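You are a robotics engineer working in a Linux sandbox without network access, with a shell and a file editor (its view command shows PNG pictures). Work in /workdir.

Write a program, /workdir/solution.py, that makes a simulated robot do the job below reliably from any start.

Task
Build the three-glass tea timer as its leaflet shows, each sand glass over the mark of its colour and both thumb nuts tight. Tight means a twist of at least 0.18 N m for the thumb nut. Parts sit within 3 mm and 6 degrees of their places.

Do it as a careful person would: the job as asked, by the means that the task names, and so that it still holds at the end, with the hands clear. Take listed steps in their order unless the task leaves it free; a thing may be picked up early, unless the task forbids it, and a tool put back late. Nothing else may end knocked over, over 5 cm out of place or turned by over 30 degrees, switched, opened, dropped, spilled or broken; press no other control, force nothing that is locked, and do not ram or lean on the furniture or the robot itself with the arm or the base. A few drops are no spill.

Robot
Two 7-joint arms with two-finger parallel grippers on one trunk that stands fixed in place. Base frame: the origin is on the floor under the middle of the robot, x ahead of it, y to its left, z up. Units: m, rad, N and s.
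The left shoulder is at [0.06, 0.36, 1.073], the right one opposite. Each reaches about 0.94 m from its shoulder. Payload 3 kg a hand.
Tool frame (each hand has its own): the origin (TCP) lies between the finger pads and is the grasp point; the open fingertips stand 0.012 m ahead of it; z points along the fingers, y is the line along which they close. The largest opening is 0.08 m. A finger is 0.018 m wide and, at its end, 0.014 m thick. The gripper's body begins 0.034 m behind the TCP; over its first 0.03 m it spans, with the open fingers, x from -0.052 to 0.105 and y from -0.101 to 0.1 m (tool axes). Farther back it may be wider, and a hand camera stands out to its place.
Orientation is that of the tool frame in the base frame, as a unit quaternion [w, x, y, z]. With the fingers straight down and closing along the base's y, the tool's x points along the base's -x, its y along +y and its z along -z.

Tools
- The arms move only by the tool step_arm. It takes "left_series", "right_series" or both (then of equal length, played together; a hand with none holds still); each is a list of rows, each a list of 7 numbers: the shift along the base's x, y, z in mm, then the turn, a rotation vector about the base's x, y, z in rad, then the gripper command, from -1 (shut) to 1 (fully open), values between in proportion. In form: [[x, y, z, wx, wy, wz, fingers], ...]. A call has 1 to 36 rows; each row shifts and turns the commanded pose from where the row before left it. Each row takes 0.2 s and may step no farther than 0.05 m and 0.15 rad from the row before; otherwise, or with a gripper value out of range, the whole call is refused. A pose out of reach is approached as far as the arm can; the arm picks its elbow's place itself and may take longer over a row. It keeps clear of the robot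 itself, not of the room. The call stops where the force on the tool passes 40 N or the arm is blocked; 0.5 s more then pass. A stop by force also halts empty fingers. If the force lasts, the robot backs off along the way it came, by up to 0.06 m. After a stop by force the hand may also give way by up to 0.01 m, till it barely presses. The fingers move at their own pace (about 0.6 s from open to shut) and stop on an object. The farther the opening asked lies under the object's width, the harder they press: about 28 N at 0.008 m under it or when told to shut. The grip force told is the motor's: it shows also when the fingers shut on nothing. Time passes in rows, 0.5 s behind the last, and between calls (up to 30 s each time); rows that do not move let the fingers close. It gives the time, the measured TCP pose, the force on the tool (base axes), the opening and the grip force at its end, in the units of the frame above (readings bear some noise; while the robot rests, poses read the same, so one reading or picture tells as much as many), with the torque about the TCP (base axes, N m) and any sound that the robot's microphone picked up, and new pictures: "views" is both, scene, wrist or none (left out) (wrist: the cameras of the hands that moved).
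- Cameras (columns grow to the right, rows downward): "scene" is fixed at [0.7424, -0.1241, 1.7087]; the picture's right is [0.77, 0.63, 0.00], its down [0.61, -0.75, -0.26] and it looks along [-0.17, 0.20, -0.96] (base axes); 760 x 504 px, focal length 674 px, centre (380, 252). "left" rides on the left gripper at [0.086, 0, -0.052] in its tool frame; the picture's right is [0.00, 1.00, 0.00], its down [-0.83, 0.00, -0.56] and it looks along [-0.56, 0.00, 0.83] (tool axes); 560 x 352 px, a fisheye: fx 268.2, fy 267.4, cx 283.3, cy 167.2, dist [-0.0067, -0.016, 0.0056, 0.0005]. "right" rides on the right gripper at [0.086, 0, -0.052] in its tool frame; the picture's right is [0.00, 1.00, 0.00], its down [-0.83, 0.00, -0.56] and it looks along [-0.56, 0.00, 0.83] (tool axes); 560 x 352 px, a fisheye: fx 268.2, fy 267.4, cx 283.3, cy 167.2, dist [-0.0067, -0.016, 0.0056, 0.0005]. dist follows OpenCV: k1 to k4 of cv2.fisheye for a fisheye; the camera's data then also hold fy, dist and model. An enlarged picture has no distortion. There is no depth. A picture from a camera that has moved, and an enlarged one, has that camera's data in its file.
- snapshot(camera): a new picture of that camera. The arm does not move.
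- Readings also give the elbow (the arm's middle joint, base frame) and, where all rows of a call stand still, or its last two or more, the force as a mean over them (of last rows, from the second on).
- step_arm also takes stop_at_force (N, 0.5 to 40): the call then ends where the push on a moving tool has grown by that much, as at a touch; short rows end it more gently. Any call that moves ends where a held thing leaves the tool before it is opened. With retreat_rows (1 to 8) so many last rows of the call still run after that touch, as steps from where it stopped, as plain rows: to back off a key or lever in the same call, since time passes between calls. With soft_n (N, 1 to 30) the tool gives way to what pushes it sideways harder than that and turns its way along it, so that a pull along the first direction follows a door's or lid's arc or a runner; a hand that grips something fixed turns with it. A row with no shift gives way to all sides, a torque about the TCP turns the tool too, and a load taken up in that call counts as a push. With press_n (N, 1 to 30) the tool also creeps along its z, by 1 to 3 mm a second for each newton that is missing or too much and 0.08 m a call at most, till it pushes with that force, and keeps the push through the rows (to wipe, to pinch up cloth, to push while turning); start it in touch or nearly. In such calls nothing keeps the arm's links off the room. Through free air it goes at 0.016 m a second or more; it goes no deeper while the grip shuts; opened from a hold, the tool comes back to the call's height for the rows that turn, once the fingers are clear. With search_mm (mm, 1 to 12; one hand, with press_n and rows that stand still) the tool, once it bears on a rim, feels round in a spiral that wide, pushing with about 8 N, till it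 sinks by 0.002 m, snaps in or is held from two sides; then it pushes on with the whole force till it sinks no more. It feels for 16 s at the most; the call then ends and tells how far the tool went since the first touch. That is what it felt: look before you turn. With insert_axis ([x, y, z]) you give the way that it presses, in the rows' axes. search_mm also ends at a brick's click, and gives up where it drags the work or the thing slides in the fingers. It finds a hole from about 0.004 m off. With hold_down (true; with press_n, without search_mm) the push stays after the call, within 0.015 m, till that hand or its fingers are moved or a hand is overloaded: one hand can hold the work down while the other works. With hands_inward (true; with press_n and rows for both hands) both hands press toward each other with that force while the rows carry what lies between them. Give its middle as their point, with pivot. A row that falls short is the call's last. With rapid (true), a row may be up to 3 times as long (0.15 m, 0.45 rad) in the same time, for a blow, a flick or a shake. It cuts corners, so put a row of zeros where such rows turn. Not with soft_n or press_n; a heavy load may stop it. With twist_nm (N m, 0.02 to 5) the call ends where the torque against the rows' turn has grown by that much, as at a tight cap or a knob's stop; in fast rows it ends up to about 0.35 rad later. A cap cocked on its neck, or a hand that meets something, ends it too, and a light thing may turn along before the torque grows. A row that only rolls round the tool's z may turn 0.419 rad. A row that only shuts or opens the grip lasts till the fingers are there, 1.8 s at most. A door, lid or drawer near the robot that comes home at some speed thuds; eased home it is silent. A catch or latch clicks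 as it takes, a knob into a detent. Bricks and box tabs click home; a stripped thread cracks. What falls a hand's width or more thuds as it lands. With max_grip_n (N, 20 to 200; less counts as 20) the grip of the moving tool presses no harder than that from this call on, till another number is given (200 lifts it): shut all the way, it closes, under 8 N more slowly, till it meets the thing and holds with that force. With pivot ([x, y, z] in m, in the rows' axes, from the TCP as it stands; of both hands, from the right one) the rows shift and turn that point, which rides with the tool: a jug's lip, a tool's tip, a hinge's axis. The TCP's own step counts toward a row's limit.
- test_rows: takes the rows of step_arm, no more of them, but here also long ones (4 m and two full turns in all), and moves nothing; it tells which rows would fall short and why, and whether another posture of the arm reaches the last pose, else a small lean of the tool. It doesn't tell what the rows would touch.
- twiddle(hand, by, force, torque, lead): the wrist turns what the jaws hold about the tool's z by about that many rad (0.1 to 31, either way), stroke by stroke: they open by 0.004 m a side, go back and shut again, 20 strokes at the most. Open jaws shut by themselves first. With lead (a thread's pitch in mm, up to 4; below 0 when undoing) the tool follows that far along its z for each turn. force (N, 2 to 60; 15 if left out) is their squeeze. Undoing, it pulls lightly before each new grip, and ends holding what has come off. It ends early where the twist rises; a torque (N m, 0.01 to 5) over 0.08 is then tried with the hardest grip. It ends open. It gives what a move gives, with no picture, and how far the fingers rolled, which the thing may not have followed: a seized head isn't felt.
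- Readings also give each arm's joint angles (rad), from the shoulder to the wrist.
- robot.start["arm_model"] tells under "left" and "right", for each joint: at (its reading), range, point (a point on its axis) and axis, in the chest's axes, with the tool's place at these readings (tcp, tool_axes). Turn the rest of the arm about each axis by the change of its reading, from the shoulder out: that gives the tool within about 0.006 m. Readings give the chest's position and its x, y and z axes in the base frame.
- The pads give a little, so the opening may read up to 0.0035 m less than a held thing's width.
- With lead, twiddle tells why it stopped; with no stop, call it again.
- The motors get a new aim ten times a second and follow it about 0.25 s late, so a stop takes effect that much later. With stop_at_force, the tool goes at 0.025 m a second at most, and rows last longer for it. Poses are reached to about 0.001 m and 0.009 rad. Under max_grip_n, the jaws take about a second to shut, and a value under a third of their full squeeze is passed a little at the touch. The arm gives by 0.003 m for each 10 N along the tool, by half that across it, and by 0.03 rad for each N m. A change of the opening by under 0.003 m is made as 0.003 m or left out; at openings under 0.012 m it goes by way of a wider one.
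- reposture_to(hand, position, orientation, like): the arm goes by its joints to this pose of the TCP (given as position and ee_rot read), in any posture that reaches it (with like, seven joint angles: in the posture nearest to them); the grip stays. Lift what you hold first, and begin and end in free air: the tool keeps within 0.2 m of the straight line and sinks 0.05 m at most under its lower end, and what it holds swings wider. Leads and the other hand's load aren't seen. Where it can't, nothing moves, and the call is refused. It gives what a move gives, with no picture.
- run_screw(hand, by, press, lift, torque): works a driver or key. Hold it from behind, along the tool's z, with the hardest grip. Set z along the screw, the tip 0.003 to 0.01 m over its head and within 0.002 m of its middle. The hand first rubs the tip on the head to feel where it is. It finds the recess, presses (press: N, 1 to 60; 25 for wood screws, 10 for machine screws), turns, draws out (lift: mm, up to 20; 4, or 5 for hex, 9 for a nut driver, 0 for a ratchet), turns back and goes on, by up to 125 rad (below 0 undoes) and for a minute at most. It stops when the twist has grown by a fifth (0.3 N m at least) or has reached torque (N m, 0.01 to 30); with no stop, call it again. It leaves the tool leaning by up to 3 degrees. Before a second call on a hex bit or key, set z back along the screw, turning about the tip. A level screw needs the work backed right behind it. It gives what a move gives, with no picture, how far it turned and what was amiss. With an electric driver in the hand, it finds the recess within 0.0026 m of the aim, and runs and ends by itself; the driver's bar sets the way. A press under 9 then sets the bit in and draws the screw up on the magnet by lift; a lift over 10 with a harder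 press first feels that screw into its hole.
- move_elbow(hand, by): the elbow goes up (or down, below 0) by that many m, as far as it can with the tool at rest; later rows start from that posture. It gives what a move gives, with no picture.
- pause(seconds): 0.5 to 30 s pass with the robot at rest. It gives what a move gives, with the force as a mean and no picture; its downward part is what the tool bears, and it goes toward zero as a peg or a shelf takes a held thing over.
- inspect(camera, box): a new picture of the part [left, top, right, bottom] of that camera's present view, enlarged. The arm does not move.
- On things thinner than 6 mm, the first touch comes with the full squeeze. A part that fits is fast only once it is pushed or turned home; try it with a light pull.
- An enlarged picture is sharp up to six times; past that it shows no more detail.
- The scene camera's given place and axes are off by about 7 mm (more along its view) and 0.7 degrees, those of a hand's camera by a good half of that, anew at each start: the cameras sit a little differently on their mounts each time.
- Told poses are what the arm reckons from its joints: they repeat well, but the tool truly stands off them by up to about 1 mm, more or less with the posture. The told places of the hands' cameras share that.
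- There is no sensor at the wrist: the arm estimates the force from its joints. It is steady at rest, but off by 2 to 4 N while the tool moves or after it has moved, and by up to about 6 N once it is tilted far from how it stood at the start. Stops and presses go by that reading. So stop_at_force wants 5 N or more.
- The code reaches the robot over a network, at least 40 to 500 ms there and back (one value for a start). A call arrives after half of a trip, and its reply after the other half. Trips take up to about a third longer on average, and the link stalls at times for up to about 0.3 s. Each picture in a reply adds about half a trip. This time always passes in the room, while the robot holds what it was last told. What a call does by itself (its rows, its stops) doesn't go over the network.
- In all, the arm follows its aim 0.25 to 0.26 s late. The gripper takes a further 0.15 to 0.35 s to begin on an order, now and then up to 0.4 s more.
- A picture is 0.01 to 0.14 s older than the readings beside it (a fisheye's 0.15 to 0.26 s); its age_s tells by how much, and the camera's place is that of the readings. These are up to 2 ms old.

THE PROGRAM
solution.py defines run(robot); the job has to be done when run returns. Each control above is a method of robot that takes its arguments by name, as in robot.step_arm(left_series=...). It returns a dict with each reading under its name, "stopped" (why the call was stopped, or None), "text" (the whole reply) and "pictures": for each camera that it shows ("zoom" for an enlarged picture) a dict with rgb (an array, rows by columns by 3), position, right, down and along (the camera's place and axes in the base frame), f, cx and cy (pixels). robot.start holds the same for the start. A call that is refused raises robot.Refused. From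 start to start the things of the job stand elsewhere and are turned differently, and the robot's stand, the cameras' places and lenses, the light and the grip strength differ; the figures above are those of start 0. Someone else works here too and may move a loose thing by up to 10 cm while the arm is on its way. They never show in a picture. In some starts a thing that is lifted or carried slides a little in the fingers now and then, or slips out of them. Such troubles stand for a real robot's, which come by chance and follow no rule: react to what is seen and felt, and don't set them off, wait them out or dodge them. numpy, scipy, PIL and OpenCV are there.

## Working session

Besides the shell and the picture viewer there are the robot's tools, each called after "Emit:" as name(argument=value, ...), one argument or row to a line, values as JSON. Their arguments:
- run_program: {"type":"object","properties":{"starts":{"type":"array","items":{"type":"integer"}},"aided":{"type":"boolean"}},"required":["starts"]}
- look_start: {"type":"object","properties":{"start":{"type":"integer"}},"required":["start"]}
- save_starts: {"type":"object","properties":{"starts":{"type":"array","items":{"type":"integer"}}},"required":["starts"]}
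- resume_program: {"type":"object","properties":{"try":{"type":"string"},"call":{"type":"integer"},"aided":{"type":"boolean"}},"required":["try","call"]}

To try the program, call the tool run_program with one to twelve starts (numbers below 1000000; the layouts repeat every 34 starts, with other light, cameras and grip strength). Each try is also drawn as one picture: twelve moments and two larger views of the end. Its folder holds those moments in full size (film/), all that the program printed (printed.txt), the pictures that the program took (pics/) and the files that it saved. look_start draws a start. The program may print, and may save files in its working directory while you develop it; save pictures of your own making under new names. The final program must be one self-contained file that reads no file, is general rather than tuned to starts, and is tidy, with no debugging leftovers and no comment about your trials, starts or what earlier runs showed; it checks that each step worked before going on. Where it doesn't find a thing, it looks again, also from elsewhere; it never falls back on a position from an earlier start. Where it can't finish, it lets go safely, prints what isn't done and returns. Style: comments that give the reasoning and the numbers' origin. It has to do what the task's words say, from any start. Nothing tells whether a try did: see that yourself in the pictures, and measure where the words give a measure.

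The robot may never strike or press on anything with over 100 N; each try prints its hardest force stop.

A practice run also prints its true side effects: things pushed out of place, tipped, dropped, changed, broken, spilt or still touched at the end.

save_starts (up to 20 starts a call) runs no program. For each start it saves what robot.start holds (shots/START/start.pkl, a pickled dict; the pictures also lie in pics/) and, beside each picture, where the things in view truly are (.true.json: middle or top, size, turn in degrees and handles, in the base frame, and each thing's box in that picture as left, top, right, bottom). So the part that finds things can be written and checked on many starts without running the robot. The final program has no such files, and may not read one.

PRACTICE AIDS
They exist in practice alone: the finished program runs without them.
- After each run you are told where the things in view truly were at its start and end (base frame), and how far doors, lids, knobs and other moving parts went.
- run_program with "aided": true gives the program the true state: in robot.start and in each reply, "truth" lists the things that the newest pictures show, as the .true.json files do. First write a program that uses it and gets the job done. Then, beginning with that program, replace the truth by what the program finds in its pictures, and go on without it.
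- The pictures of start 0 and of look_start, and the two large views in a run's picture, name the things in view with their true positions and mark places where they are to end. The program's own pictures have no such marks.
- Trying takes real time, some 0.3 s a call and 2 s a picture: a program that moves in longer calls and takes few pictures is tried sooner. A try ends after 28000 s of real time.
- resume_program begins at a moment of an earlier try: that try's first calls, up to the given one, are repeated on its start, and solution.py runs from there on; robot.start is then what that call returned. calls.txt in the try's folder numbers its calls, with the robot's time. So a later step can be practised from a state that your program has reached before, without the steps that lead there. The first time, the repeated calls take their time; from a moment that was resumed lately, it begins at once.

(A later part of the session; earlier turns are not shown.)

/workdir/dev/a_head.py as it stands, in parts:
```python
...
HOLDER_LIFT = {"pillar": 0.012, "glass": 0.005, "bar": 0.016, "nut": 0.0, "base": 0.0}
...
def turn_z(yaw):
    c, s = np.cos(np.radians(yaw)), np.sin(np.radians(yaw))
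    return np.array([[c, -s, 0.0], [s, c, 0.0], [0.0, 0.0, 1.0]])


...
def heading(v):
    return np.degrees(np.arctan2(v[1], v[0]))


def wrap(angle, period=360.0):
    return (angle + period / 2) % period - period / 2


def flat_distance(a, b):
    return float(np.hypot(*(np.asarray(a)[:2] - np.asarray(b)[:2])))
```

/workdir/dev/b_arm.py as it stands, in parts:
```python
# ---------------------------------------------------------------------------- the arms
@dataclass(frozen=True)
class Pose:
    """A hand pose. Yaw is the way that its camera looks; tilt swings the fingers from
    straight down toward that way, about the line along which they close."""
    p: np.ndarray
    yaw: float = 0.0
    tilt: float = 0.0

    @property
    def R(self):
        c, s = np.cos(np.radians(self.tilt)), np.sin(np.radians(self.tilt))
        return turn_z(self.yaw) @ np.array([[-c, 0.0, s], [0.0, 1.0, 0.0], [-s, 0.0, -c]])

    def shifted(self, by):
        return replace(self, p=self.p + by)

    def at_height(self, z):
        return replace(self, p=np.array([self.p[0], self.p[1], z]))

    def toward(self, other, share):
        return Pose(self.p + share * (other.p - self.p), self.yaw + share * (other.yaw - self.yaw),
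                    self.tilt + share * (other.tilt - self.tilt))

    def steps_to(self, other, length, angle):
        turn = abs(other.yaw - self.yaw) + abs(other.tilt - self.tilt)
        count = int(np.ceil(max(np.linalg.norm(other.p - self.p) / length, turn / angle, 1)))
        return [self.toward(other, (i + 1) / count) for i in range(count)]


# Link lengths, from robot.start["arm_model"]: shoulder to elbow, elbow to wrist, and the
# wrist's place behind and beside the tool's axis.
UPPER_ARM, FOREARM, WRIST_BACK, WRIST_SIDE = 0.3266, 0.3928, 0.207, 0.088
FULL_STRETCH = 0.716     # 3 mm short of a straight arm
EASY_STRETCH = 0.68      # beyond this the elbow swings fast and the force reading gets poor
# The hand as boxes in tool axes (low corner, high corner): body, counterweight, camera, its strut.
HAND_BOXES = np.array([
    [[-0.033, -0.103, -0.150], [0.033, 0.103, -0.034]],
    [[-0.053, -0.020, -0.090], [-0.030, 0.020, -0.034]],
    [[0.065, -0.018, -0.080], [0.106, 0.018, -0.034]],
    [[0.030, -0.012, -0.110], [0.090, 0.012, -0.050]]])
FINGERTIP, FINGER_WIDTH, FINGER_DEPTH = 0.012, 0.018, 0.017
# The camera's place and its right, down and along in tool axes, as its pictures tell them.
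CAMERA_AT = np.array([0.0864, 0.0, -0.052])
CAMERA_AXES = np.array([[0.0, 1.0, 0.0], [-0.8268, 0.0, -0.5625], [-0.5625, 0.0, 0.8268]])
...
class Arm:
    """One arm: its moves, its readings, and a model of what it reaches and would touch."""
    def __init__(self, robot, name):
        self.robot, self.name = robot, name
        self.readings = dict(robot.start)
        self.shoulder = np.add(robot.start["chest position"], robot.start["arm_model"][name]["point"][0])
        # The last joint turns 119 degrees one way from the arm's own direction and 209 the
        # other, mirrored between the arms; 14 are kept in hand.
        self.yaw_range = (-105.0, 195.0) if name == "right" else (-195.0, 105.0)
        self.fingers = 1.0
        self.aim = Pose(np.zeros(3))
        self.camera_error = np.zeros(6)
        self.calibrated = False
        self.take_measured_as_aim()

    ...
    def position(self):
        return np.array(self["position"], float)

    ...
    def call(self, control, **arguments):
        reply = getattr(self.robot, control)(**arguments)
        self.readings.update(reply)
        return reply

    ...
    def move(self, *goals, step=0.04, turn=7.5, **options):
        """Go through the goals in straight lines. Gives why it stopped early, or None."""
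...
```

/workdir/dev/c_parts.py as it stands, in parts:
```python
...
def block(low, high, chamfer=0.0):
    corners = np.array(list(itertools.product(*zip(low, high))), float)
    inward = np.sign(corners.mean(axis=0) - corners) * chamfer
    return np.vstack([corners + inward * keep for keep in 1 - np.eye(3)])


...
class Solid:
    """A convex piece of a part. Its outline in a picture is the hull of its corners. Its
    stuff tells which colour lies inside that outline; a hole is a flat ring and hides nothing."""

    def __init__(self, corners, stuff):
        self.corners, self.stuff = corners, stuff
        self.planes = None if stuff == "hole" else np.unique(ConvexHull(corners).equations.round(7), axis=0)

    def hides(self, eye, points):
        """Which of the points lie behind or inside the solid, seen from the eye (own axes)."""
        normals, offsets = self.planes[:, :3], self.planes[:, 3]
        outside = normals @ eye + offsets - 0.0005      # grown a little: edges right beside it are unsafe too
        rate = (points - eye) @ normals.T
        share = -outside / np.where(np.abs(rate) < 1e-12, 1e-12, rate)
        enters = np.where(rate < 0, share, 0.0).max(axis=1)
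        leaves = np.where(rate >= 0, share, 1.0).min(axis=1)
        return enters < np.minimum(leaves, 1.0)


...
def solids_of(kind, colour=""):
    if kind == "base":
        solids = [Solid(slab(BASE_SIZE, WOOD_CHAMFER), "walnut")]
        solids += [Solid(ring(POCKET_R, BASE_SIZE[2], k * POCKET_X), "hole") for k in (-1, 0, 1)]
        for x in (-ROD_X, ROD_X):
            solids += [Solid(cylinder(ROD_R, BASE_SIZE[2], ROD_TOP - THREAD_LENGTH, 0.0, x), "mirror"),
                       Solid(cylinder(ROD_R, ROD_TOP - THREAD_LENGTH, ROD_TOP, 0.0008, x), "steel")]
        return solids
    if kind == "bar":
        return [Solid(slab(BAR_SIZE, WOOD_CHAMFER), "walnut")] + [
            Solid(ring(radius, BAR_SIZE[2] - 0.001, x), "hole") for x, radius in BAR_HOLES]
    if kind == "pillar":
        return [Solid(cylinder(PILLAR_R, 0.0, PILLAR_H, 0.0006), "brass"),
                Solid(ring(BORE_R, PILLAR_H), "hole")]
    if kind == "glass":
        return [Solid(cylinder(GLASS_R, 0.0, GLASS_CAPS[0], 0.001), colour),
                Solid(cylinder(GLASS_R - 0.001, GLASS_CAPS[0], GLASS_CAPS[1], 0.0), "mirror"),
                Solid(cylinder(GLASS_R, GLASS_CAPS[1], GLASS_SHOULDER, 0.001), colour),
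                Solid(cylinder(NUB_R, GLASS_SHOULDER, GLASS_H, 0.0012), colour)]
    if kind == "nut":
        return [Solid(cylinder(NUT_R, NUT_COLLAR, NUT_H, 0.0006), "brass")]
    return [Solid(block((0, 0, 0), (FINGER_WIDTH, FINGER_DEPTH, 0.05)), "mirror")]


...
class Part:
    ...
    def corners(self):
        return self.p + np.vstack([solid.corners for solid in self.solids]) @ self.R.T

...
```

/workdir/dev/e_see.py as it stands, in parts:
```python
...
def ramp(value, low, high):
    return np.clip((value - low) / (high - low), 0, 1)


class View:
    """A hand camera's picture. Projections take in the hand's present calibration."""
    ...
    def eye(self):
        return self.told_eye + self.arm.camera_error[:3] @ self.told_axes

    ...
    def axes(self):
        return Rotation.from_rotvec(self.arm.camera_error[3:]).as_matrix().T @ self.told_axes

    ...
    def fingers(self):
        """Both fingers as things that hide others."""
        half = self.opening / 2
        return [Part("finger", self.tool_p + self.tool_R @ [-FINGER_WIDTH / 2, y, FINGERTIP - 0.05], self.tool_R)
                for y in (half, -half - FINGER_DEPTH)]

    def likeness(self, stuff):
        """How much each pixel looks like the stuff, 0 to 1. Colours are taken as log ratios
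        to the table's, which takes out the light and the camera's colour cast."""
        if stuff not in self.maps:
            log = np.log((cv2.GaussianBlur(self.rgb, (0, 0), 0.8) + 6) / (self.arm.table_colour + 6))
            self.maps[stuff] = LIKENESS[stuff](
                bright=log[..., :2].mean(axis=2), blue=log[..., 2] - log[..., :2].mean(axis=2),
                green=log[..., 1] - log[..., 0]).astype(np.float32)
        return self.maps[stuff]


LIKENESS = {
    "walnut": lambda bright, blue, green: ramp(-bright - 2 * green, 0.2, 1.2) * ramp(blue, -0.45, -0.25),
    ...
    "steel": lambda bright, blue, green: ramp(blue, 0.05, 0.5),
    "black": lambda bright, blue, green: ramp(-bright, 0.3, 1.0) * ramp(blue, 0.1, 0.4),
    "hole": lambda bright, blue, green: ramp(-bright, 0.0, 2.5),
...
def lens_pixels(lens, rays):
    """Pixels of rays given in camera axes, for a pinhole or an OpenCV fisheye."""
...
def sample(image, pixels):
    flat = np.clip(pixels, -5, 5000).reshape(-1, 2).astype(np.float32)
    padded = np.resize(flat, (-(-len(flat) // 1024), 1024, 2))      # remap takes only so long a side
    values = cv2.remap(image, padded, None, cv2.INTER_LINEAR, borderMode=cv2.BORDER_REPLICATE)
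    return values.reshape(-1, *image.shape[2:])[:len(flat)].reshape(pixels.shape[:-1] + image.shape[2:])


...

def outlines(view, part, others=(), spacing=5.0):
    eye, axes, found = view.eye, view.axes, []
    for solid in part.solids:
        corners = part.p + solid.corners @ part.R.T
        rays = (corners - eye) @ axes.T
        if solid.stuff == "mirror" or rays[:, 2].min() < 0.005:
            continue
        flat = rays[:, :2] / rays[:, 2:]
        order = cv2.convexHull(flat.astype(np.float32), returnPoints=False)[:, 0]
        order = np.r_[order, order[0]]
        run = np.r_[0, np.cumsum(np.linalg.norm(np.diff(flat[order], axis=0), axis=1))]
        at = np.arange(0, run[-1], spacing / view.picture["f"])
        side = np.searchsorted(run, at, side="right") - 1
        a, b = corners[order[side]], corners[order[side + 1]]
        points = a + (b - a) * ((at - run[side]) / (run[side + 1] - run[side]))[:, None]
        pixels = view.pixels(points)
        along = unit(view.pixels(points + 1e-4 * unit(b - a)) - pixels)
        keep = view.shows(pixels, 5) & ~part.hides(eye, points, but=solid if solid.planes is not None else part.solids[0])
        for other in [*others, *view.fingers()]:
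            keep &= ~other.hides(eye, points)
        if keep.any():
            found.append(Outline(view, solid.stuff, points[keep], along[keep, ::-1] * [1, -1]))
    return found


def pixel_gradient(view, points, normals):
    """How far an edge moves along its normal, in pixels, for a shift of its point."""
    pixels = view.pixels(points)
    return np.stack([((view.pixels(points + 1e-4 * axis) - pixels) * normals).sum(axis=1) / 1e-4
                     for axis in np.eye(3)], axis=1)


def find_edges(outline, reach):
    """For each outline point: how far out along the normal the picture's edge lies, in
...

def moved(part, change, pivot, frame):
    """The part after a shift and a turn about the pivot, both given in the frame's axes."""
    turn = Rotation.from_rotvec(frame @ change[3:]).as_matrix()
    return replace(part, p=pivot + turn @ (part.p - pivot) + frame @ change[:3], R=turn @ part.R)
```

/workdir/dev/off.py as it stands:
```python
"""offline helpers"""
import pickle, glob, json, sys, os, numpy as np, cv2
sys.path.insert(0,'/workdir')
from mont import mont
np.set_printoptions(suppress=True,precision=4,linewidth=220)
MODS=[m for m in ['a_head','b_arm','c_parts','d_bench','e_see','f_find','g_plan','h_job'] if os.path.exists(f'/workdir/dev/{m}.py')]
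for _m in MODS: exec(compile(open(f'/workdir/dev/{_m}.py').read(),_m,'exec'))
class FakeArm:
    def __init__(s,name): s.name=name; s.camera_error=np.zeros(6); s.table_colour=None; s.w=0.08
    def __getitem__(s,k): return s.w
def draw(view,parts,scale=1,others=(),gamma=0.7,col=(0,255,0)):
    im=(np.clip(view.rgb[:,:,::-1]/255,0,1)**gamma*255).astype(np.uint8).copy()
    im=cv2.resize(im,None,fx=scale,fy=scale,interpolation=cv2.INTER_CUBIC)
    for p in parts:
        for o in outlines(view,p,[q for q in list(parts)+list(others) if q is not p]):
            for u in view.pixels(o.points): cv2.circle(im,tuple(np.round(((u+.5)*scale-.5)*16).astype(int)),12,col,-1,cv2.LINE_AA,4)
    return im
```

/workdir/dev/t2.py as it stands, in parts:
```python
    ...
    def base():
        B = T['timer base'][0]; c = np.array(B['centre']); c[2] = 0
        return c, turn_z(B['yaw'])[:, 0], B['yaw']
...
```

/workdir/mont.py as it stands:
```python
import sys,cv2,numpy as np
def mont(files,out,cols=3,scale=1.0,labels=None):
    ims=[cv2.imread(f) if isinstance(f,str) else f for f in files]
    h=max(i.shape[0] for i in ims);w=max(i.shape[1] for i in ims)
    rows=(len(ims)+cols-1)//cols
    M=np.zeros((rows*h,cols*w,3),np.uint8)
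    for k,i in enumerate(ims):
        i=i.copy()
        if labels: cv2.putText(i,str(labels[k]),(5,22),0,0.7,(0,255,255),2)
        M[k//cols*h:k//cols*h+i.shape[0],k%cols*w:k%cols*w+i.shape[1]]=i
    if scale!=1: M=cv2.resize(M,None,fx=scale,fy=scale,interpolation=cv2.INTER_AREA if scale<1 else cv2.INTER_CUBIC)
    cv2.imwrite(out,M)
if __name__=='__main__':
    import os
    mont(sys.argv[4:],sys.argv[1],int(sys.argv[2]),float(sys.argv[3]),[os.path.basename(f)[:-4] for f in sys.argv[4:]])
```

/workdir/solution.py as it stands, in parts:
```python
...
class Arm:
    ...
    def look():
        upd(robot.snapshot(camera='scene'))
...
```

View /workdir/tmp/m1.png

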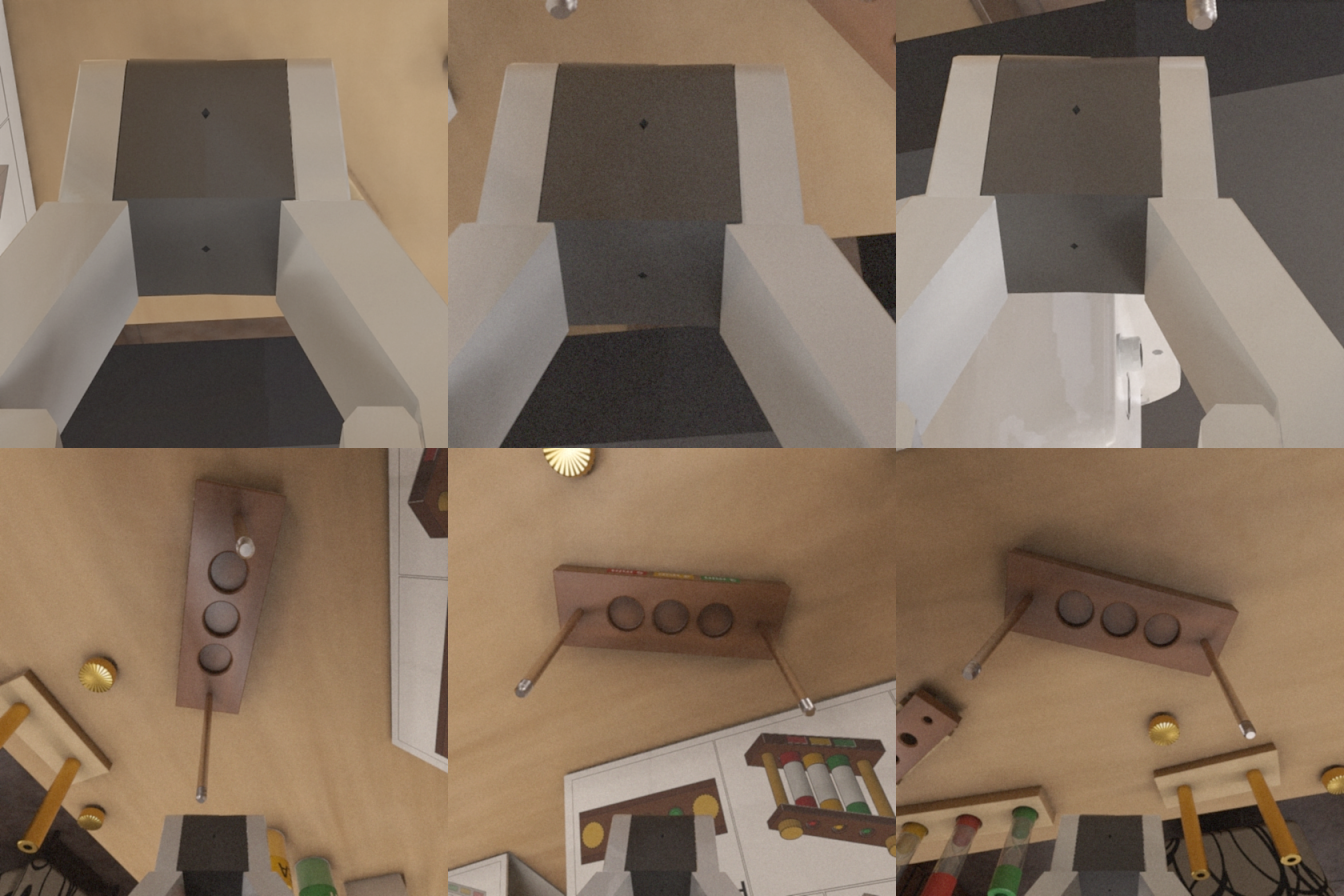

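```bash
cd /workdir && python3 - <<'E'
s=open('dev/e_see.py').read()
i=s.index('def moved(')
s=s[:i]+'''@dataclass
class Edges:
    """Found edges as linear equations: direction . shift of the point = offset."""
    points: np.ndarray
    directions: np.ndarray
    offsets: np.ndarray
    weights: np.ndarray
    lengths: np.ndarray     # how much outline each point stands for
    sharp: np.ndarray       # whether a clear edge lies right on it

    @classmethod
    def of(cls, outline, reach):
        gradient = pixel_gradient(outline.view, outline.points, outline.normals)
        scale = np.linalg.norm(gradient, axis=1)
        offsets, merit = find_edges(outline, max(reach * np.median(scale), 2.0))
        lengths = OUTLINE_STEP / scale
        # An edge is good to 0.2 mm or 0.4 px, and errors hang together over some 5 mm.
        weights = merit * np.minimum(lengths / 0.005, 1) / (0.0002 ** 2 + (0.4 / scale) ** 2)
        sharp = (merit > 0.08) & (np.abs(offsets) < np.hypot(0.0007 * scale, 0.8))
        return cls(outline.points, gradient / scale[:, None], offsets / scale, weights, lengths, sharp)

    def rates(self, pivot, frame):
        """How the offsets answer to shifts along and turns about the frame's axes."""
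        return np.c_[self.directions @ frame, np.cross(self.points - pivot, self.directions) @ frame]


def robust_step(rates, edges, so_far, spread, reach):
    """Least squares step with a prior about the start; edges that don't agree lose their say."""
    rates = np.vstack(rates) * spread
    offsets, weights = (np.concatenate([getattr(e, name) for e in edges]) for name in ("offsets", "weights"))
    step = np.zeros(len(spread))
    for scale in reach * np.array([1.0, 0.5, 0.3, 0.3]):
        w = weights / (1 + ((offsets - rates @ step) / scale) ** 2) ** 2
        step = np.linalg.solve(rates.T @ (rates * w[:, None]) + np.eye(len(spread)),
                               rates.T @ (w * offsets) - so_far / np.maximum(spread, 1e-9))
    return step * spread


def moved(parts, change, pivot, frame):
    """The parts after a shift and a turn about the pivot, both given in the frame's axes."""
    turn = Rotation.from_rotvec(frame @ change[3:]).as_matrix()
    return [replace(part, p=pivot + turn @ (part.p - pivot) + frame @ change[:3], R=turn @ part.R) for part in parts]


def all_outlines(views, parts, others):
    return [outline for view in views for part in parts
            for outline in outlines(view, part, [*others, *(q for q in parts if q is not part)])]


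def search(views, parts, spread, others, pivot, frame):
    """Of many changes drawn from the spread, the one that has the most of each stuff just inside
    its outline and the least just outside. Each round draws closer about the best so far."""
    best, draws = np.zeros(6), np.random.default_rng(0).standard_normal((3, 500, 6))
    draws[:, 0] = 0
    for narrowing, draw in zip((1.0, 0.35, 0.12), draws):
        changes = draw * spread * narrowing
        turns = Rotation.from_rotvec(changes[:, 3:] @ frame.T).as_matrix()
        centre = pivot + frame @ best[:3]
        score, count = np.zeros(len(changes)), 1
        for outline in all_outlines(views, moved(parts, best, pivot, frame), others):
            points, normals, view = outline.points[::3], outline.normals[::3], outline.view
            pixels = view.pixels(centre + (points - centre) @ turns.transpose(0, 2, 1) + (changes[:, :3] @ frame.T)[:, None])
            gap = max(0.002 * narrowing ** 0.5 * view.picture["f"] / np.linalg.norm(points[0] - view.eye), 1.5)
            like = view.likeness(outline.stuff)
            score += (sample(like, pixels - gap * normals) - sample(like, pixels + gap * normals)).sum(axis=1)
            count += len(points)
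        unlikely = (((best + changes) / np.maximum(spread, 1e-9)) ** 2).sum(axis=1)
        best = best + changes[np.argmax(score / count - 0.004 * unlikely)]
    return best


def sharpness(edges):
    """The share of the expected outline that the pictures bear out."""
    return sum(e.lengths @ e.sharp for e in edges) / (sum(e.lengths.sum() for e in edges) + 0.004)


def fit(views, parts, spread, others=(), pivot=None, frame=np.eye(3)):
    """Move the parts as one body till their outlines lie on the pictures' edges. The spread
    (mm, then degrees, in the frame's axes) says how far off they may be. Gives the moved
    parts and the share of their outline that was found."""
    spread = np.r_[np.multiply(spread[:3], 0.001), np.radians(spread[3:])]
    pivot = parts[0].p if pivot is None else pivot
    change, edges = search(views, parts, spread, others, pivot, frame), []
    for reach in (0.003, 0.0015, 0.001, 0.001):
        edges = [Edges.of(outline, reach) for outline in all_outlines(views, moved(parts, change, pivot, frame), others)]
        if edges:
            rates = [e.rates(pivot + frame @ change[:3], frame) for e in edges]
            change = change + robust_step(rates, edges, change, spread, reach)
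    return moved(parts, change, pivot, frame), sharpness(edges)


def calibrate(arm, views, base):
    """Find how the camera truly sits on the hand, from pictures of the shut pads and of the base
    from several sides. Gives the base and the share of the outlines that was found."""
    arm.camera_error = np.zeros(6)
    first = views[0]
    [pads], _ = fit([first], [first.pads()], (5, 5, 5, 0, 0, 0))
    arm.camera_error[:3] = first.told_axes @ (first.tool_p - pads.p)
    [base], _ = fit(views, [base], (8, 8, 8, 0, 0, 4))
    # The base's place and yaw, then the mount: told to be off by about 4 mm and 0.4 degrees.
    spread = np.r_[0.01, 0.01, 0.01, 0, 0, 0.1, [0.005] * 3, [0.008] * 3]
    edges = []
    for reach in (0.004, 0.003, 0.002, 0.001, 0.001):
        edges, rates = [], []
        for view in views:
            for part, moves in ((base, 1), (view.pads(), 0)):
                for outline in outlines(view, part):
                    edges.append(Edges.of(outline, reach))
                    rates.append(np.c_[moves * edges[-1].rates(base.p, np.eye(3)),
                                       -edges[-1].rates(view.eye, view.told_axes.T)])
        step = robust_step(rates, edges, np.r_[np.zeros(6), arm.camera_error], spread, reach)
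        [base] = moved([base], step[:6], base.p, np.eye(3))
        arm.camera_error = arm.camera_error + step[6:]
    return base, sharpness(edges)
'''
s=s.replace('def outlines(view, part, others=(), spacing=5.0):','OUTLINE_STEP = 4.0      # pixels between outline points\n\n\ndef outlines(view, part, others=()):').replace('spacing / view.picture','OUTLINE_STEP / view.picture')
s=s.replace('for other in [*others, *view.fingers()]:','for other in [*others, *view.fingers()] if part.kind != "pads" else ():')
s=s.replace('''    def likeness(self''','''    def pads(self):
        return Part("pads", self.tool_p, self.tool_R)

    def likeness(self''')
open('dev/e_see.py','w').write(s)
s=open('dev/c_parts.py').read()
s=s.replace('''    return [Solid(block((0, 0, 0)''','''    if kind == "pads":
        return [Solid(block(*PAD_FACE), "black")]
    return [Solid(block((0, 0, 0)''')
open('dev/c_parts.py','w').write(s)
s=open('dev/b_arm.py').read()
s=s.replace('''# The camera's place''','''PAD_FACE = ((0.0088, -0.008, -0.007), (0.009, 0.008, 0.012))     # the shut pads' side that faces the camera
# The camera's place''')
open('dev/b_arm.py','w').write(s)
E
cat >> dev/off.py <<'E'
def table_colour(pics):
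    px=np.vstack([p['rgb'][::3,::3].reshape(-1,3) for p in pics]).astype(float)+6
    l=np.log(px); a=l[:,0]-l[:,1]; b=l[:,1]-l[:,2]
    ok=(b>0.15)&(a>0.1)&(px.sum(1)>np.median(px.sum(1)))
    return np.median(px[ok],axis=0)-6
def load11(s):
    d=pickle.load(open(f'/workdir/runs/011_start{s}/data.pkl','rb'))
    arms={h:FakeArm(h) for h in ('left','right')}; V={}
    for h,a in arms.items(): a.table_colour=table_colour([v['pic'] for v in d['views'] if v['hand']==h and v['tag']=='survey'])
    for v in d['views']:
        a=arms[v['hand']]; a.w=v['st'][v['hand']+'_width']; V.setdefault((v['tag'],v['hand']),[]).append(View(a,v['pic']))
    return d['truth'],arms,V
E
cat > tmp/c2.py <<'E'
exec(open('/workdir/dev/off.py').read())
import time
ims=[]
for s in (1,14,16,26):
    T,arms,V=load11(s)
    B=T['timer base'][0]; base=Part('base',np.array([*B['centre'][:2],0.73]),turn_z(B['yaw']))
    for h,a in arms.items():
        t=time.time()
        b,q=calibrate(a,[V['fingers',h][0]]+V['calib',h],base)
        print(s,h,a.table_colour,'base',(b.p-base.p)*1000,round(wrap(b.yaw-base.yaw),2),'q %.2f'%q,'cam',a.camera_error[:3]*1000,np.degrees(a.camera_error[3:]),round(time.time()-t,1))
        if h=='left' and s!=26: ims+= [draw(V['fingers',h][0],[V['fingers',h][0].pads()]),draw(V['calib',h][2],[b])]
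mont(ims[::2]+ims[1::2],'tmp/m1.png',3,0.8)
E
python3 tmp/c2.py
```

```text
1 left [167. 133.  93.] base [-1.137  -0.4188 -6.8534] 0.51 q 0.73 cam [ 1.5282 -5.4337  3.6747] [0.1392 0.1585 0.1079] 0.8
1 right [235. 181. 121.] base [ 0.4512  2.6075 -2.9964] 0.43 q 0.84 cam [-4.8389 -5.1578  9.2429] [-0.0754 -0.1602  0.1853] 0.8
14 left [170. 133.  97.] base [-0.515  -1.1313 -5.7592] 0.23 q 0.77 cam [ 2.5413 -3.3517 11.9669] [-0.1615 -0.2124 -0.279 ] 0.7
14 right [141. 110.  78.] base [-0.3901 -0.282  -2.9035] -0.27 q 0.77 cam [-4.3324  2.0329  8.0642] [-0.0684 -0.1529  0.158 ] 0.7
16 left [157. 122.  83.] base [-1.1593 -0.9239 -2.6148] -0.15 q 0.74 cam [ 4.5303 -1.9303  0.2302] [ 0.5597 -0.2284 -0.3964] 0.7
16 right [148. 116.  78.] base [-0.7247  0.4984 -2.9383] -0.42 q 0.79 cam [-2.9345 -2.8671  1.678 ] [ 0.4538 -0.1563 -0.0317] 0.7
26 left [154. 116.  74.] base [-1.1206  0.2123 -1.3879] -0.15 q 0.79 cam [0.3587 0.2779 8.8183] [-0.2311  0.1859  0.2163] 0.7
26 right [156. 117.  74.] base [ 0.747  -0.0784 -1.7868] -0.55 q 0.85 cam [-0.2135 -1.6362  6.2429] [ 0.0049 -0.4169 -0.1483] 0.7
```

View /workdir/tmp/m1.png

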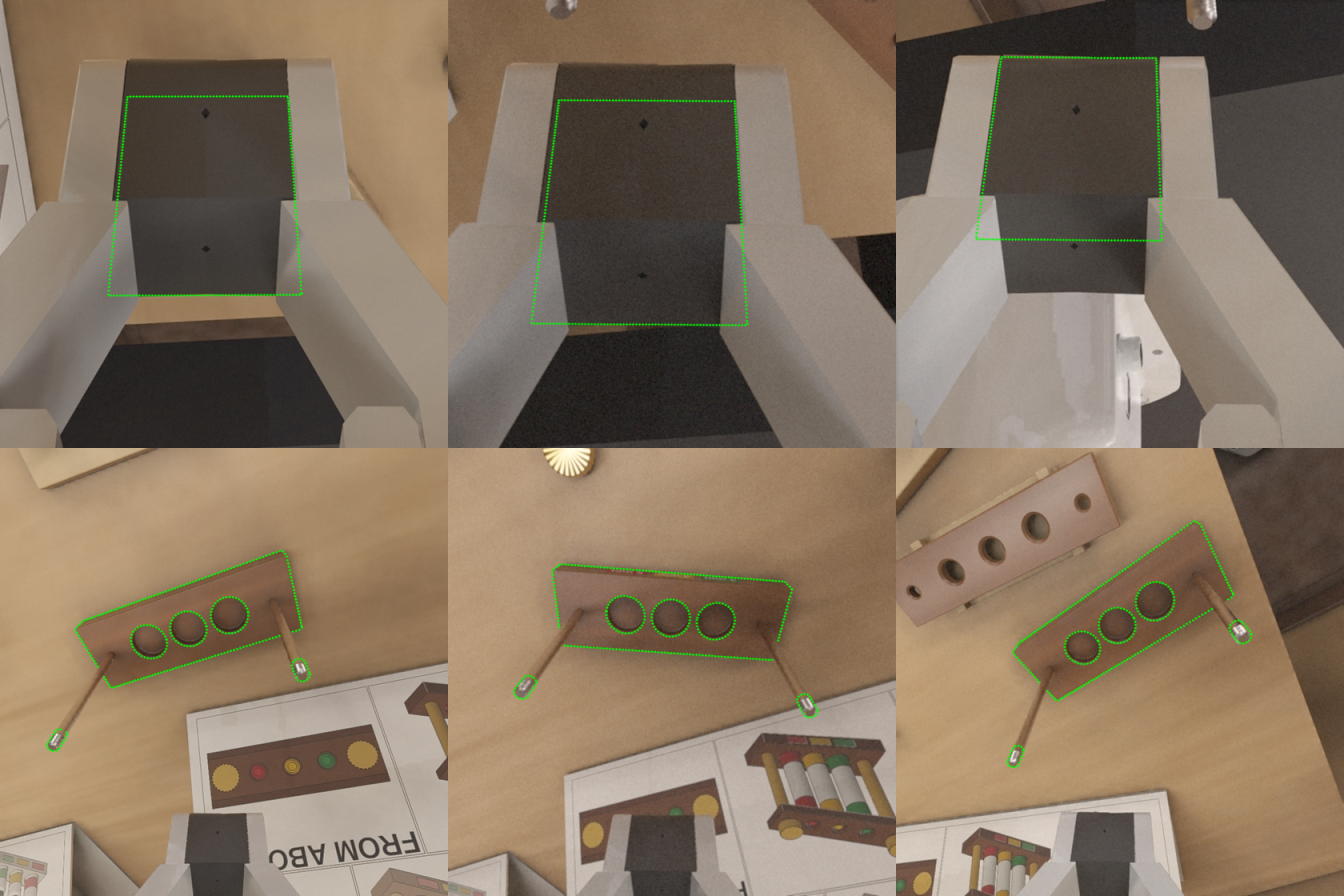

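```bash
cd /workdir && cat >> dev/off.py <<'E'
def calib_truth(arm,views,base,lock=(0.01,0.01,0,0,0,0.1)):
    spread=np.r_[lock,[0.005]*3,[0.008]*3]
    for reach in (0.01,0.008,0.006,0.004,0.003,0.002,0.001,0.001,0.001):
        edges,rates=[],[]
        for view in views:
            for o in outlines(view,base):
                edges.append(Edges.of(o,reach)); rates.append(np.c_[edges[-1].rates(base.p,np.eye(3)),-edges[-1].rates(view.eye,view.told_axes.T)])
        step=robust_step(rates,edges,np.r_[np.zeros(6),arm.camera_error],spread,reach)
        [base]=moved([base],step[:6],base.p,np.eye(3)); arm.camera_error=arm.camera_error+step[6:]
    return base,sharpness(edges)
def plane_pic(view,origin,ex,ey,rx,ry,step,gamma=0.7):
    X,Y=np.meshgrid(np.arange(rx[0],rx[1]+1e-9,step),np.arange(ry[0],ry[1]+1e-9,step))
    P=origin+X[...,None]*ex+Y[...,None]*ey
    return sample(view.rgb,view.pixels(P)),X,Y
E
cat > tmp/c3.py <<'E'
exec(open('/workdir/dev/off.py').read())
ims=[]
for s in (1,14,16,26):
    T,arms,V=load11(s)
    B=T['timer base'][0]; base=Part('base',np.array([*B['centre'][:2],0.73]),turn_z(B['yaw']))
    for h,a in arms.items():
        b,q=calib_truth(a,V['calib',h],base)
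        v=V['fingers',h][0]
        im,X,Y=plane_pic(v,v.tool_p+v.tool_R@[0.009,0,0],v.tool_R[:,1],-v.tool_R[:,2],(-0.015,0.015),(-0.018,0.012),0.0001)
        g=cv2.GaussianBlur(im.mean(2),(0,0),1.5)
        row=np.gradient(g[110:150].mean(0)); col=np.gradient(g[:,90:210].mean(1))
        print(s,h,'base',(b.p-base.p)*1000,'q %.2f'%q,'cam',a.camera_error[:3]*1000,np.degrees(a.camera_error[3:]),'y %.1f %.1f'%(X[0,40+row[40:150].argmin()]*1e3,X[0,150+row[150:260].argmax()]*1e3),'tip %.1f'%(-1e3*Y[20+col[20:100].argmin(),0]),'w',v.opening)
        im=(np.clip(im[:,:,::-1]/255,0,1)**0.6*255).astype(np.uint8).copy(); im[::50,::5]=(0,255,0); im[::5,::50]=(0,255,0); ims.append(im)
mont(ims,'tmp/m1.png',4,1)
E
python3 tmp/c3.py
```

```text
1 left base [-1.0982 -0.4275  0.    ] q 0.74 cam [ 1.4465 -1.8735 -2.0923] [0.0756 0.1778 0.0987] y -8.6 8.1 tip 9.7 w 0.0
1 right base [-0.1804  2.6697  0.    ] q 0.85 cam [-5.05   -3.9204  6.1515] [-0.0768 -0.0777  0.0235] y -8.3 8.3 tip 9.2 w 0.0
14 left base [-0.5089 -1.1367  0.    ] q 0.78 cam [ 2.567  -0.6889  7.0132] [-0.2876 -0.2395 -0.2048] y -8.7 8.1 tip 10.6 w 0.0
14 right base [-0.486 -0.02   0.   ] q 0.79 cam [-4.5697  3.3633  5.4626] [-0.1325 -0.0655  0.025 ] y -8.4 8.3 tip 9.4 w 0.0
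16 left base [-1.1022 -0.9208  0.    ] q 0.75 cam [ 4.8081 -1.1897 -2.1312] [ 0.4017 -0.3344 -0.2192] y -8.3 8.3 tip 16.0 w 0.0
16 right base [-0.6666  0.4957  0.    ] q 0.81 cam [-2.4778 -1.8337 -0.9766] [ 0.3239 -0.2276 -0.1343] y -7.8 9.0 tip 9.1 w 0.0
26 left base [-1.1138  0.2077  0.    ] q 0.80 cam [0.2058 0.8501 7.588 ] [-0.2763  0.2192  0.2164] y -8.6 8.1 tip 10.5 w 0.0
26 right base [0.7147 0.0224 0.    ] q 0.86 cam [-0.4311 -0.9114  4.6612] [-0.0549 -0.3534 -0.1943] y -8.4 8.3 tip 10.2 w 0.0
```

View /workdir/tmp/m1.png

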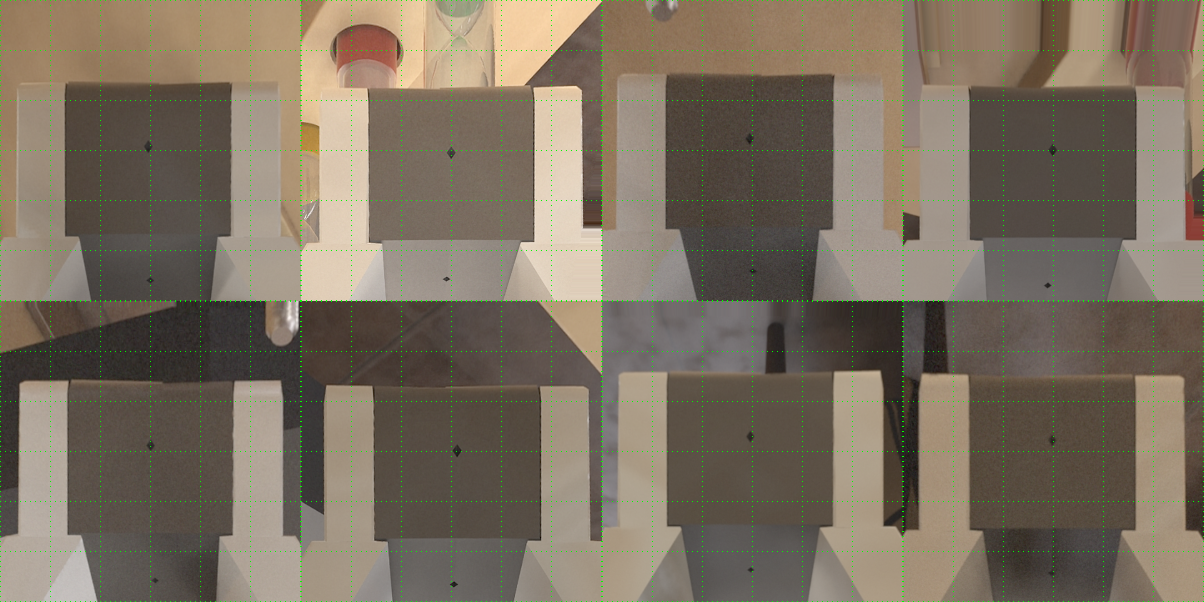

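```bash
cd /workdir && python3 - <<'E'
s=open('dev/b_arm.py').read()
import re
s=re.sub(r'PAD_FACE = .*\n','''# The shut fingertips as the camera sees them, measured in enlarged pictures: a black pad
# between grey carriers. Half widths of both, and the z of their near and far ends.
PAD_HALF, CARRIER_HALF, PAD_ENDS = 0.00835, 0.0131, (-0.0055, 0.0098)
''',s)
open('dev/b_arm.py','w').write(s)
s=open('dev/c_parts.py').read()
s=s.replace('''        return [Solid(block(*PAD_FACE), "black")]
''','''        strips = [(-PAD_HALF, PAD_HALF, "black"), (PAD_HALF, CARRIER_HALF, "grey"), (-CARRIER_HALF, -PAD_HALF, "grey")]
        return [Solid(np.array([(FINGER_WIDTH / 2, y, z) for y in (a, b) for z in PAD_ENDS]), stuff) for a, b, stuff in strips]
''')
s=s.replace('''stuff tells which colour lies inside that outline; a hole is a flat ring and hides nothing."""''','''stuff tells which colour lies inside that outline. A flat one, such as a hole's rim, hides nothing."""''')
s=s.replace('''        self.planes = None if stuff == "hole" else''','''        flat = np.ptp(corners, axis=0).min() == 0
        self.planes = None if flat else''')
open('dev/c_parts.py','w').write(s)
s=open('dev/e_see.py').read()
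s=s.replace('''ramp(-bright, 0.3, 1.0) * ramp(blue, 0.1, 0.4),''','''ramp(-bright, -0.2, 1.0) * ramp(blue, 0.03, 0.18),
    "grey": lambda bright, blue, green: ramp(bright, -1.0, 0.2) * ramp(blue, 0.03, 0.18),''')
open('dev/e_see.py','w').write(s)
E
sed -i 's/h==.left. and s!=26/(s,h) in [(1,"right"),(16,"left"),(26,"right")]/' tmp/c2.py; python3 tmp/c2.py
```

```text
1 left [167. 133.  93.] base [-1.1037 -0.5089 -0.057 ] 0.35 q 0.75 cam [ 2.0051 -2.0163 -2.1125] [0.0492 0.0227 0.229 ] 1.2
1 right [235. 181. 121.] base [-0.1883  2.7399 -0.5274] 0.66 q 0.84 cam [-5.128  -4.3043  6.5089] [-0.0972 -0.0612  0.0147] 1.0
14 left [170. 133.  97.] base [-0.5119 -1.1365  0.5198] 0.13 q 0.79 cam [ 2.9532 -0.0745  6.7059] [-0.2151 -0.3253 -0.2147] 1.0
14 right [141. 110.  78.] base [-0.5501  0.066  -0.4471] -0.05 q 0.79 cam [-4.6196  3.1184  5.845 ] [-0.1318 -0.0372 -0.0291] 1.0
16 left [157. 122.  83.] base [-1.082  -0.9214  0.2556] -0.33 q 0.75 cam [ 4.7875 -1.257  -2.4021] [ 0.3565 -0.3226 -0.2426] 1.0
16 right [148. 116.  78.] base [-0.6765  0.4987 -0.5657] -0.18 q 0.80 cam [-3.5161 -1.8145 -0.4356] [ 0.3926  0.02   -0.2136] 1.1
26 left [154. 116.  74.] base [-1.1144  0.2022  1.0279] -0.27 q 0.79 cam [0.6438 1.3405 6.7032] [-0.2978  0.0941  0.3041] 1.1
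26 right [156. 117.  74.] base [0.7412 0.0021 0.6676] -0.51 q 0.84 cam [-0.2967 -0.5758  4.07  ] [-0.0647 -0.3851 -0.1811] 1.1
```

View /workdir/tmp/m1.png

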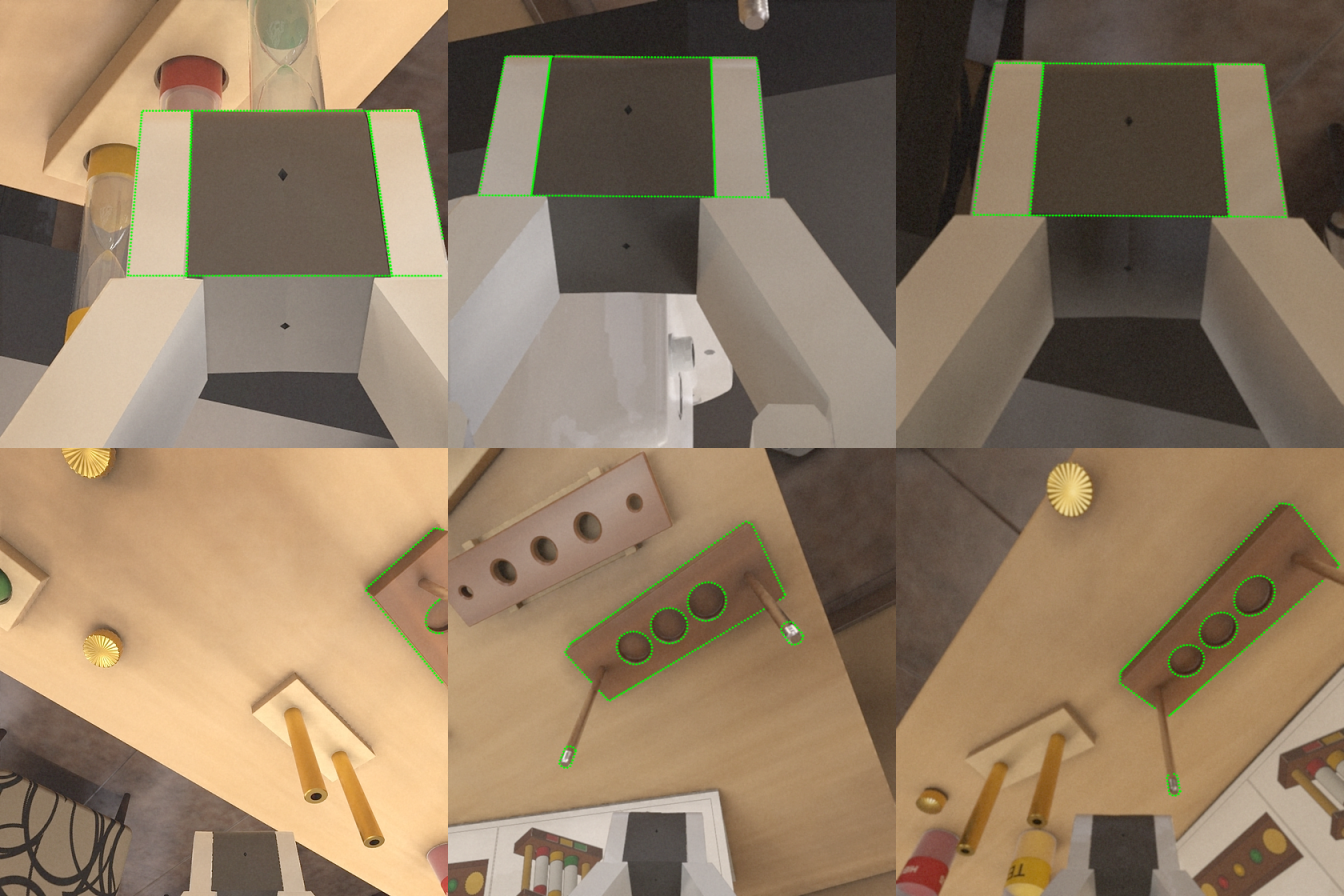

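```bash
cd /workdir && python3 mont.py tmp/m1.png 4 0.62 runs/009_start8/{b_p0,b_p1,b_p2,d_green0,d_green1,d_green2,f_bar0,f_bar1,f_bar2,g_nut0,g_nut1,g_nut2}.png; cat runs/009_start8/pics/111_zoom.json | head -c 700
```

```text
{"position": [1.3827, -0.4754, 1.5484], "right": [0.4814, 0.8765, 0.0], "down": [0.4886, -0.2683, -0.8302], "along": [-0.7277, 0.3996, -0.5574], "f": 3455.0, "cx": 155.4, "cy": 39.9, "age_s": 0.066}
```

View /workdir/tmp/m1.png

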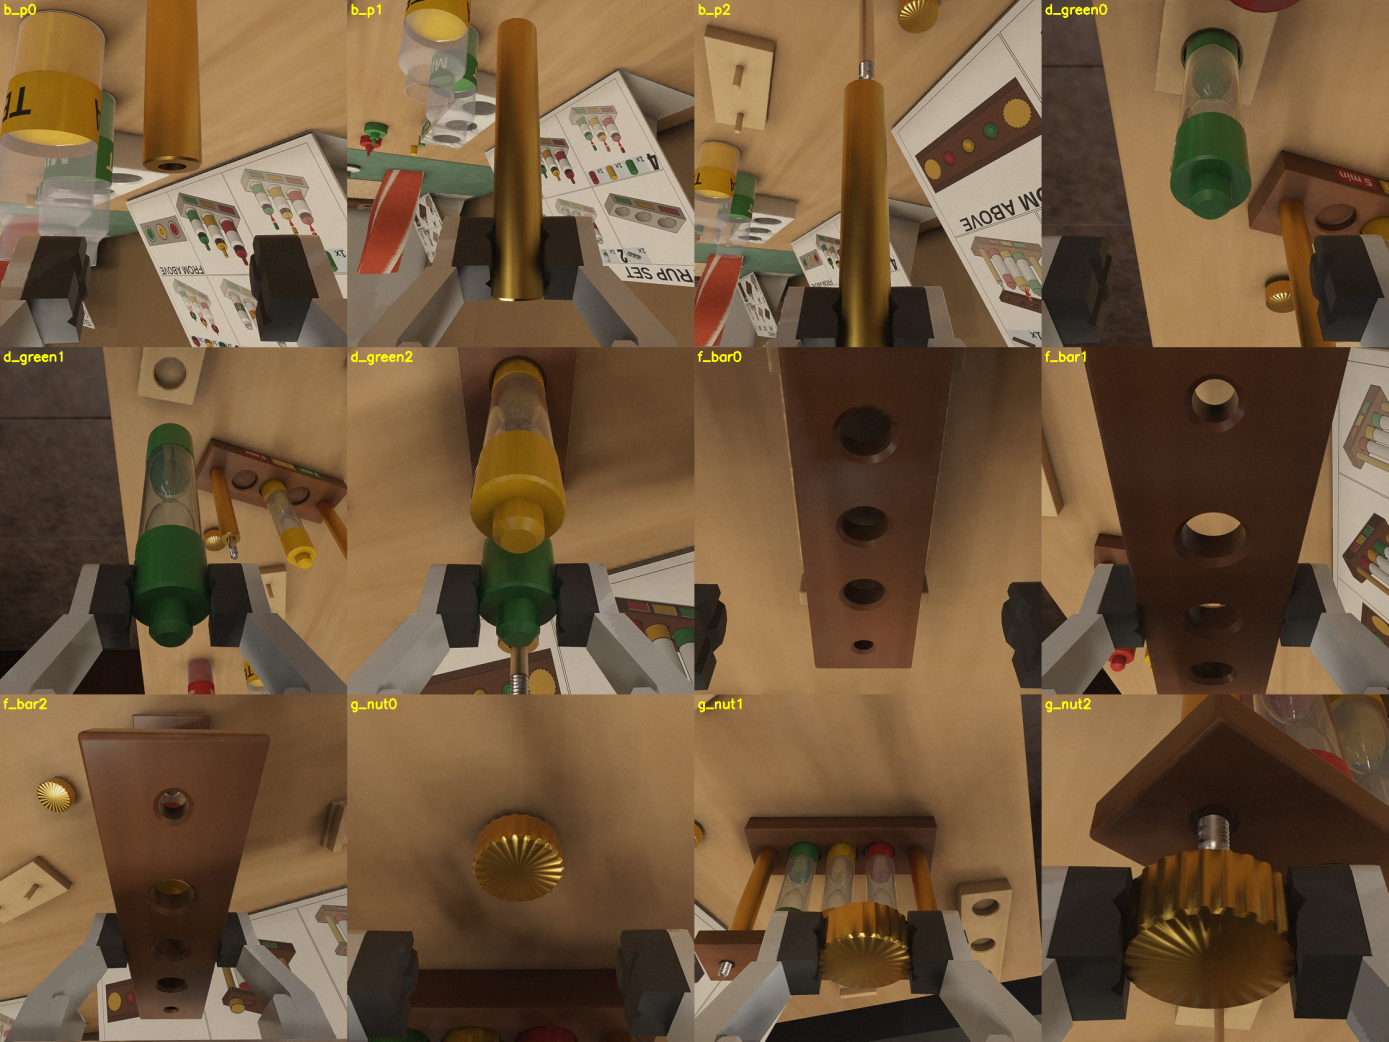

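```bash
cd /workdir && python3 - <<'E'
s=open('dev/e_see.py').read()
s=s.replace('''LIKENESS = {''','''def look(arm, points=None, margin=0.012):
    """A new picture from the resting hand: all of it, or enlarged about the points."""
    arm.call("pause", seconds=0.5)      # the arm lags its aim by 0.25 s, and the picture by as much again
    if points is None:
        view = View(arm, arm.call("snapshot", camera=arm.name)["pictures"][arm.name])
    else:
        rays = ((points - arm.position) @ arm.orientation - CAMERA_AT) @ CAMERA_AXES.T - arm.camera_error[:3]
        pixels = lens_pixels(arm.lens, rays)
        border = (arm.lens["f"] * margin / np.linalg.norm(rays, axis=1))[:, None]
        size = np.array(arm.lens["rgb"].shape[1::-1])
        low, high = np.clip([(pixels - border).min(axis=0), (pixels + border).max(axis=0)], 0, size)
        half = np.maximum((high - low) / 2, 47)      # the picture is sharp up to six times
        middle = np.clip((low + high) / 2, half, size - half)
        box = [int(v) for v in (*(middle - half), *(middle + half))]
        view = View(arm, arm.call("inspect", camera=arm.name, box=box)["pictures"]["zoom"])
    arm.reading_error += view.tool_p - arm.position
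    return view


LIKENESS = {''',1)
open('dev/e_see.py','w').write(s)
s=open('dev/b_arm.py').read()
s=s.replace('''        self.calibrated = False
''','''        self.reading_error = np.zeros(3)    # pictures tell the hand's place with more digits
        self.lens = robot.start["pictures"][name]
        self.table_colour = None
''')
s=s.replace('''np.array(self["position"], float)''','''self["position"] + self.reading_error''')
open('dev/b_arm.py','w').write(s)
E
cat > dev/t3.py <<'E'


def run(robot):
    import pickle
    A = {h: Arm(robot, h) for h in ('left', 'right')}; out = []; T = {}
    def upd(a):
        for t in a.readings.get('truth') or []: T[(t['name'], tuple(np.round(t['centre'], 2)))] = t
    def keep(tag, a, v): out.append(dict(tag=tag, hand=a.name, pic=v.picture, st={k: x for k, x in a.readings.items() if k.startswith(a.name)})); upd(a)
    upd(A['left'])
    for a in A.values(): a.fingers = -1; a.move(a.aim.at_height(1.1))
    for x, t, yl, yr in [(0.42, -15, 0.28, -0.08), (0.57, -10, 0.14, -0.24), (0.70, 0, 0.26, -0.08)]:
        for h, y in sorted((('left', yl), ('right', yr)), key=lambda e: -(abs(e[1]) - abs(A[e[0]].aim.p[1]))):
            s = A[h].move(Pose(np.array([x, y, 1.1]), 0, t))
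            if s: print(s)
        for a in A.values(): keep('survey', a, look(a))
    def truth(n): return [t for t in T.values() if t['name'] == n]
    B = truth('timer base')[0]; base = Part('base', np.array([*B['centre'][:2], 0.73]), turn_z(B['yaw']))
    def over(a, p, z, lim=0.73):
        d = (p - a.shoulder)[:2]; P = a.shoulder[:2] + d * min(1, lim / np.linalg.norm(d)); return np.array([*P, z]), heading(d)
    for h, o in [('left', 'right'), ('right', 'left')]:
        a = A[h]; sg = 1 if h == 'right' else -1
        A[o].move(Pose(np.array([0.33, sg * 0.38, 1.2])))
        P, own = over(a, base.p, 1.08); a.move(Pose(P, own))
        keep('fingers', a, look(a, Part('pads', a.position, a.orientation).corners()))
        for z, dy in [(1.02, -80), (0.93, 0), (0.93, 80), (0.93, 160)]:
            s = a.move(Pose(P, own + sg * dy).at_height(z), turn=8)
            if s: print(s)
            keep('calib', a, look(a, base.corners(), 0.02))
        a.move(a.aim.at_height(1.03))
    a.fingers = 0.2
    for n, kind, col, z in [('timer pillar', 'pillar', '', 0.89), ('red sand glass', 'glass', 'red', 0.89), ('yellow sand glass', 'glass', 'yellow', 0.89), ('timer top bar', 'bar', '', 0.89), ('thumb nut', 'nut', '', 0.89)]:
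        t = min(truth(n), key=lambda t: flat_distance(t['centre'], a.shoulder))
        part = Part(kind, np.array([*t['centre'][:2], 0.73 + HOLDER_LIFT[kind]]), turn_z(t['yaw']), col)
        P, own = over(a, part.p, z, 0.76)
        if P[1] > 0.2 and base.p[0] < 2 and truth('leaflet') and abs(truth('leaflet')[0]['yaw']) < 45: continue
        for dy in (-30, 60):
            s = a.move(Pose(P, own + dy), turn=8)
            if s: print(s)
            keep(part.name, a, look(a, part.corners()))
    pickle.dump(dict(views=out, truth=list(T.values())), open('data.pkl', 'wb'))
E
cat dev/a_head.py dev/b_arm.py dev/c_parts.py dev/e_see.py dev/t3.py > solution.py
```

```text
(no output)
```

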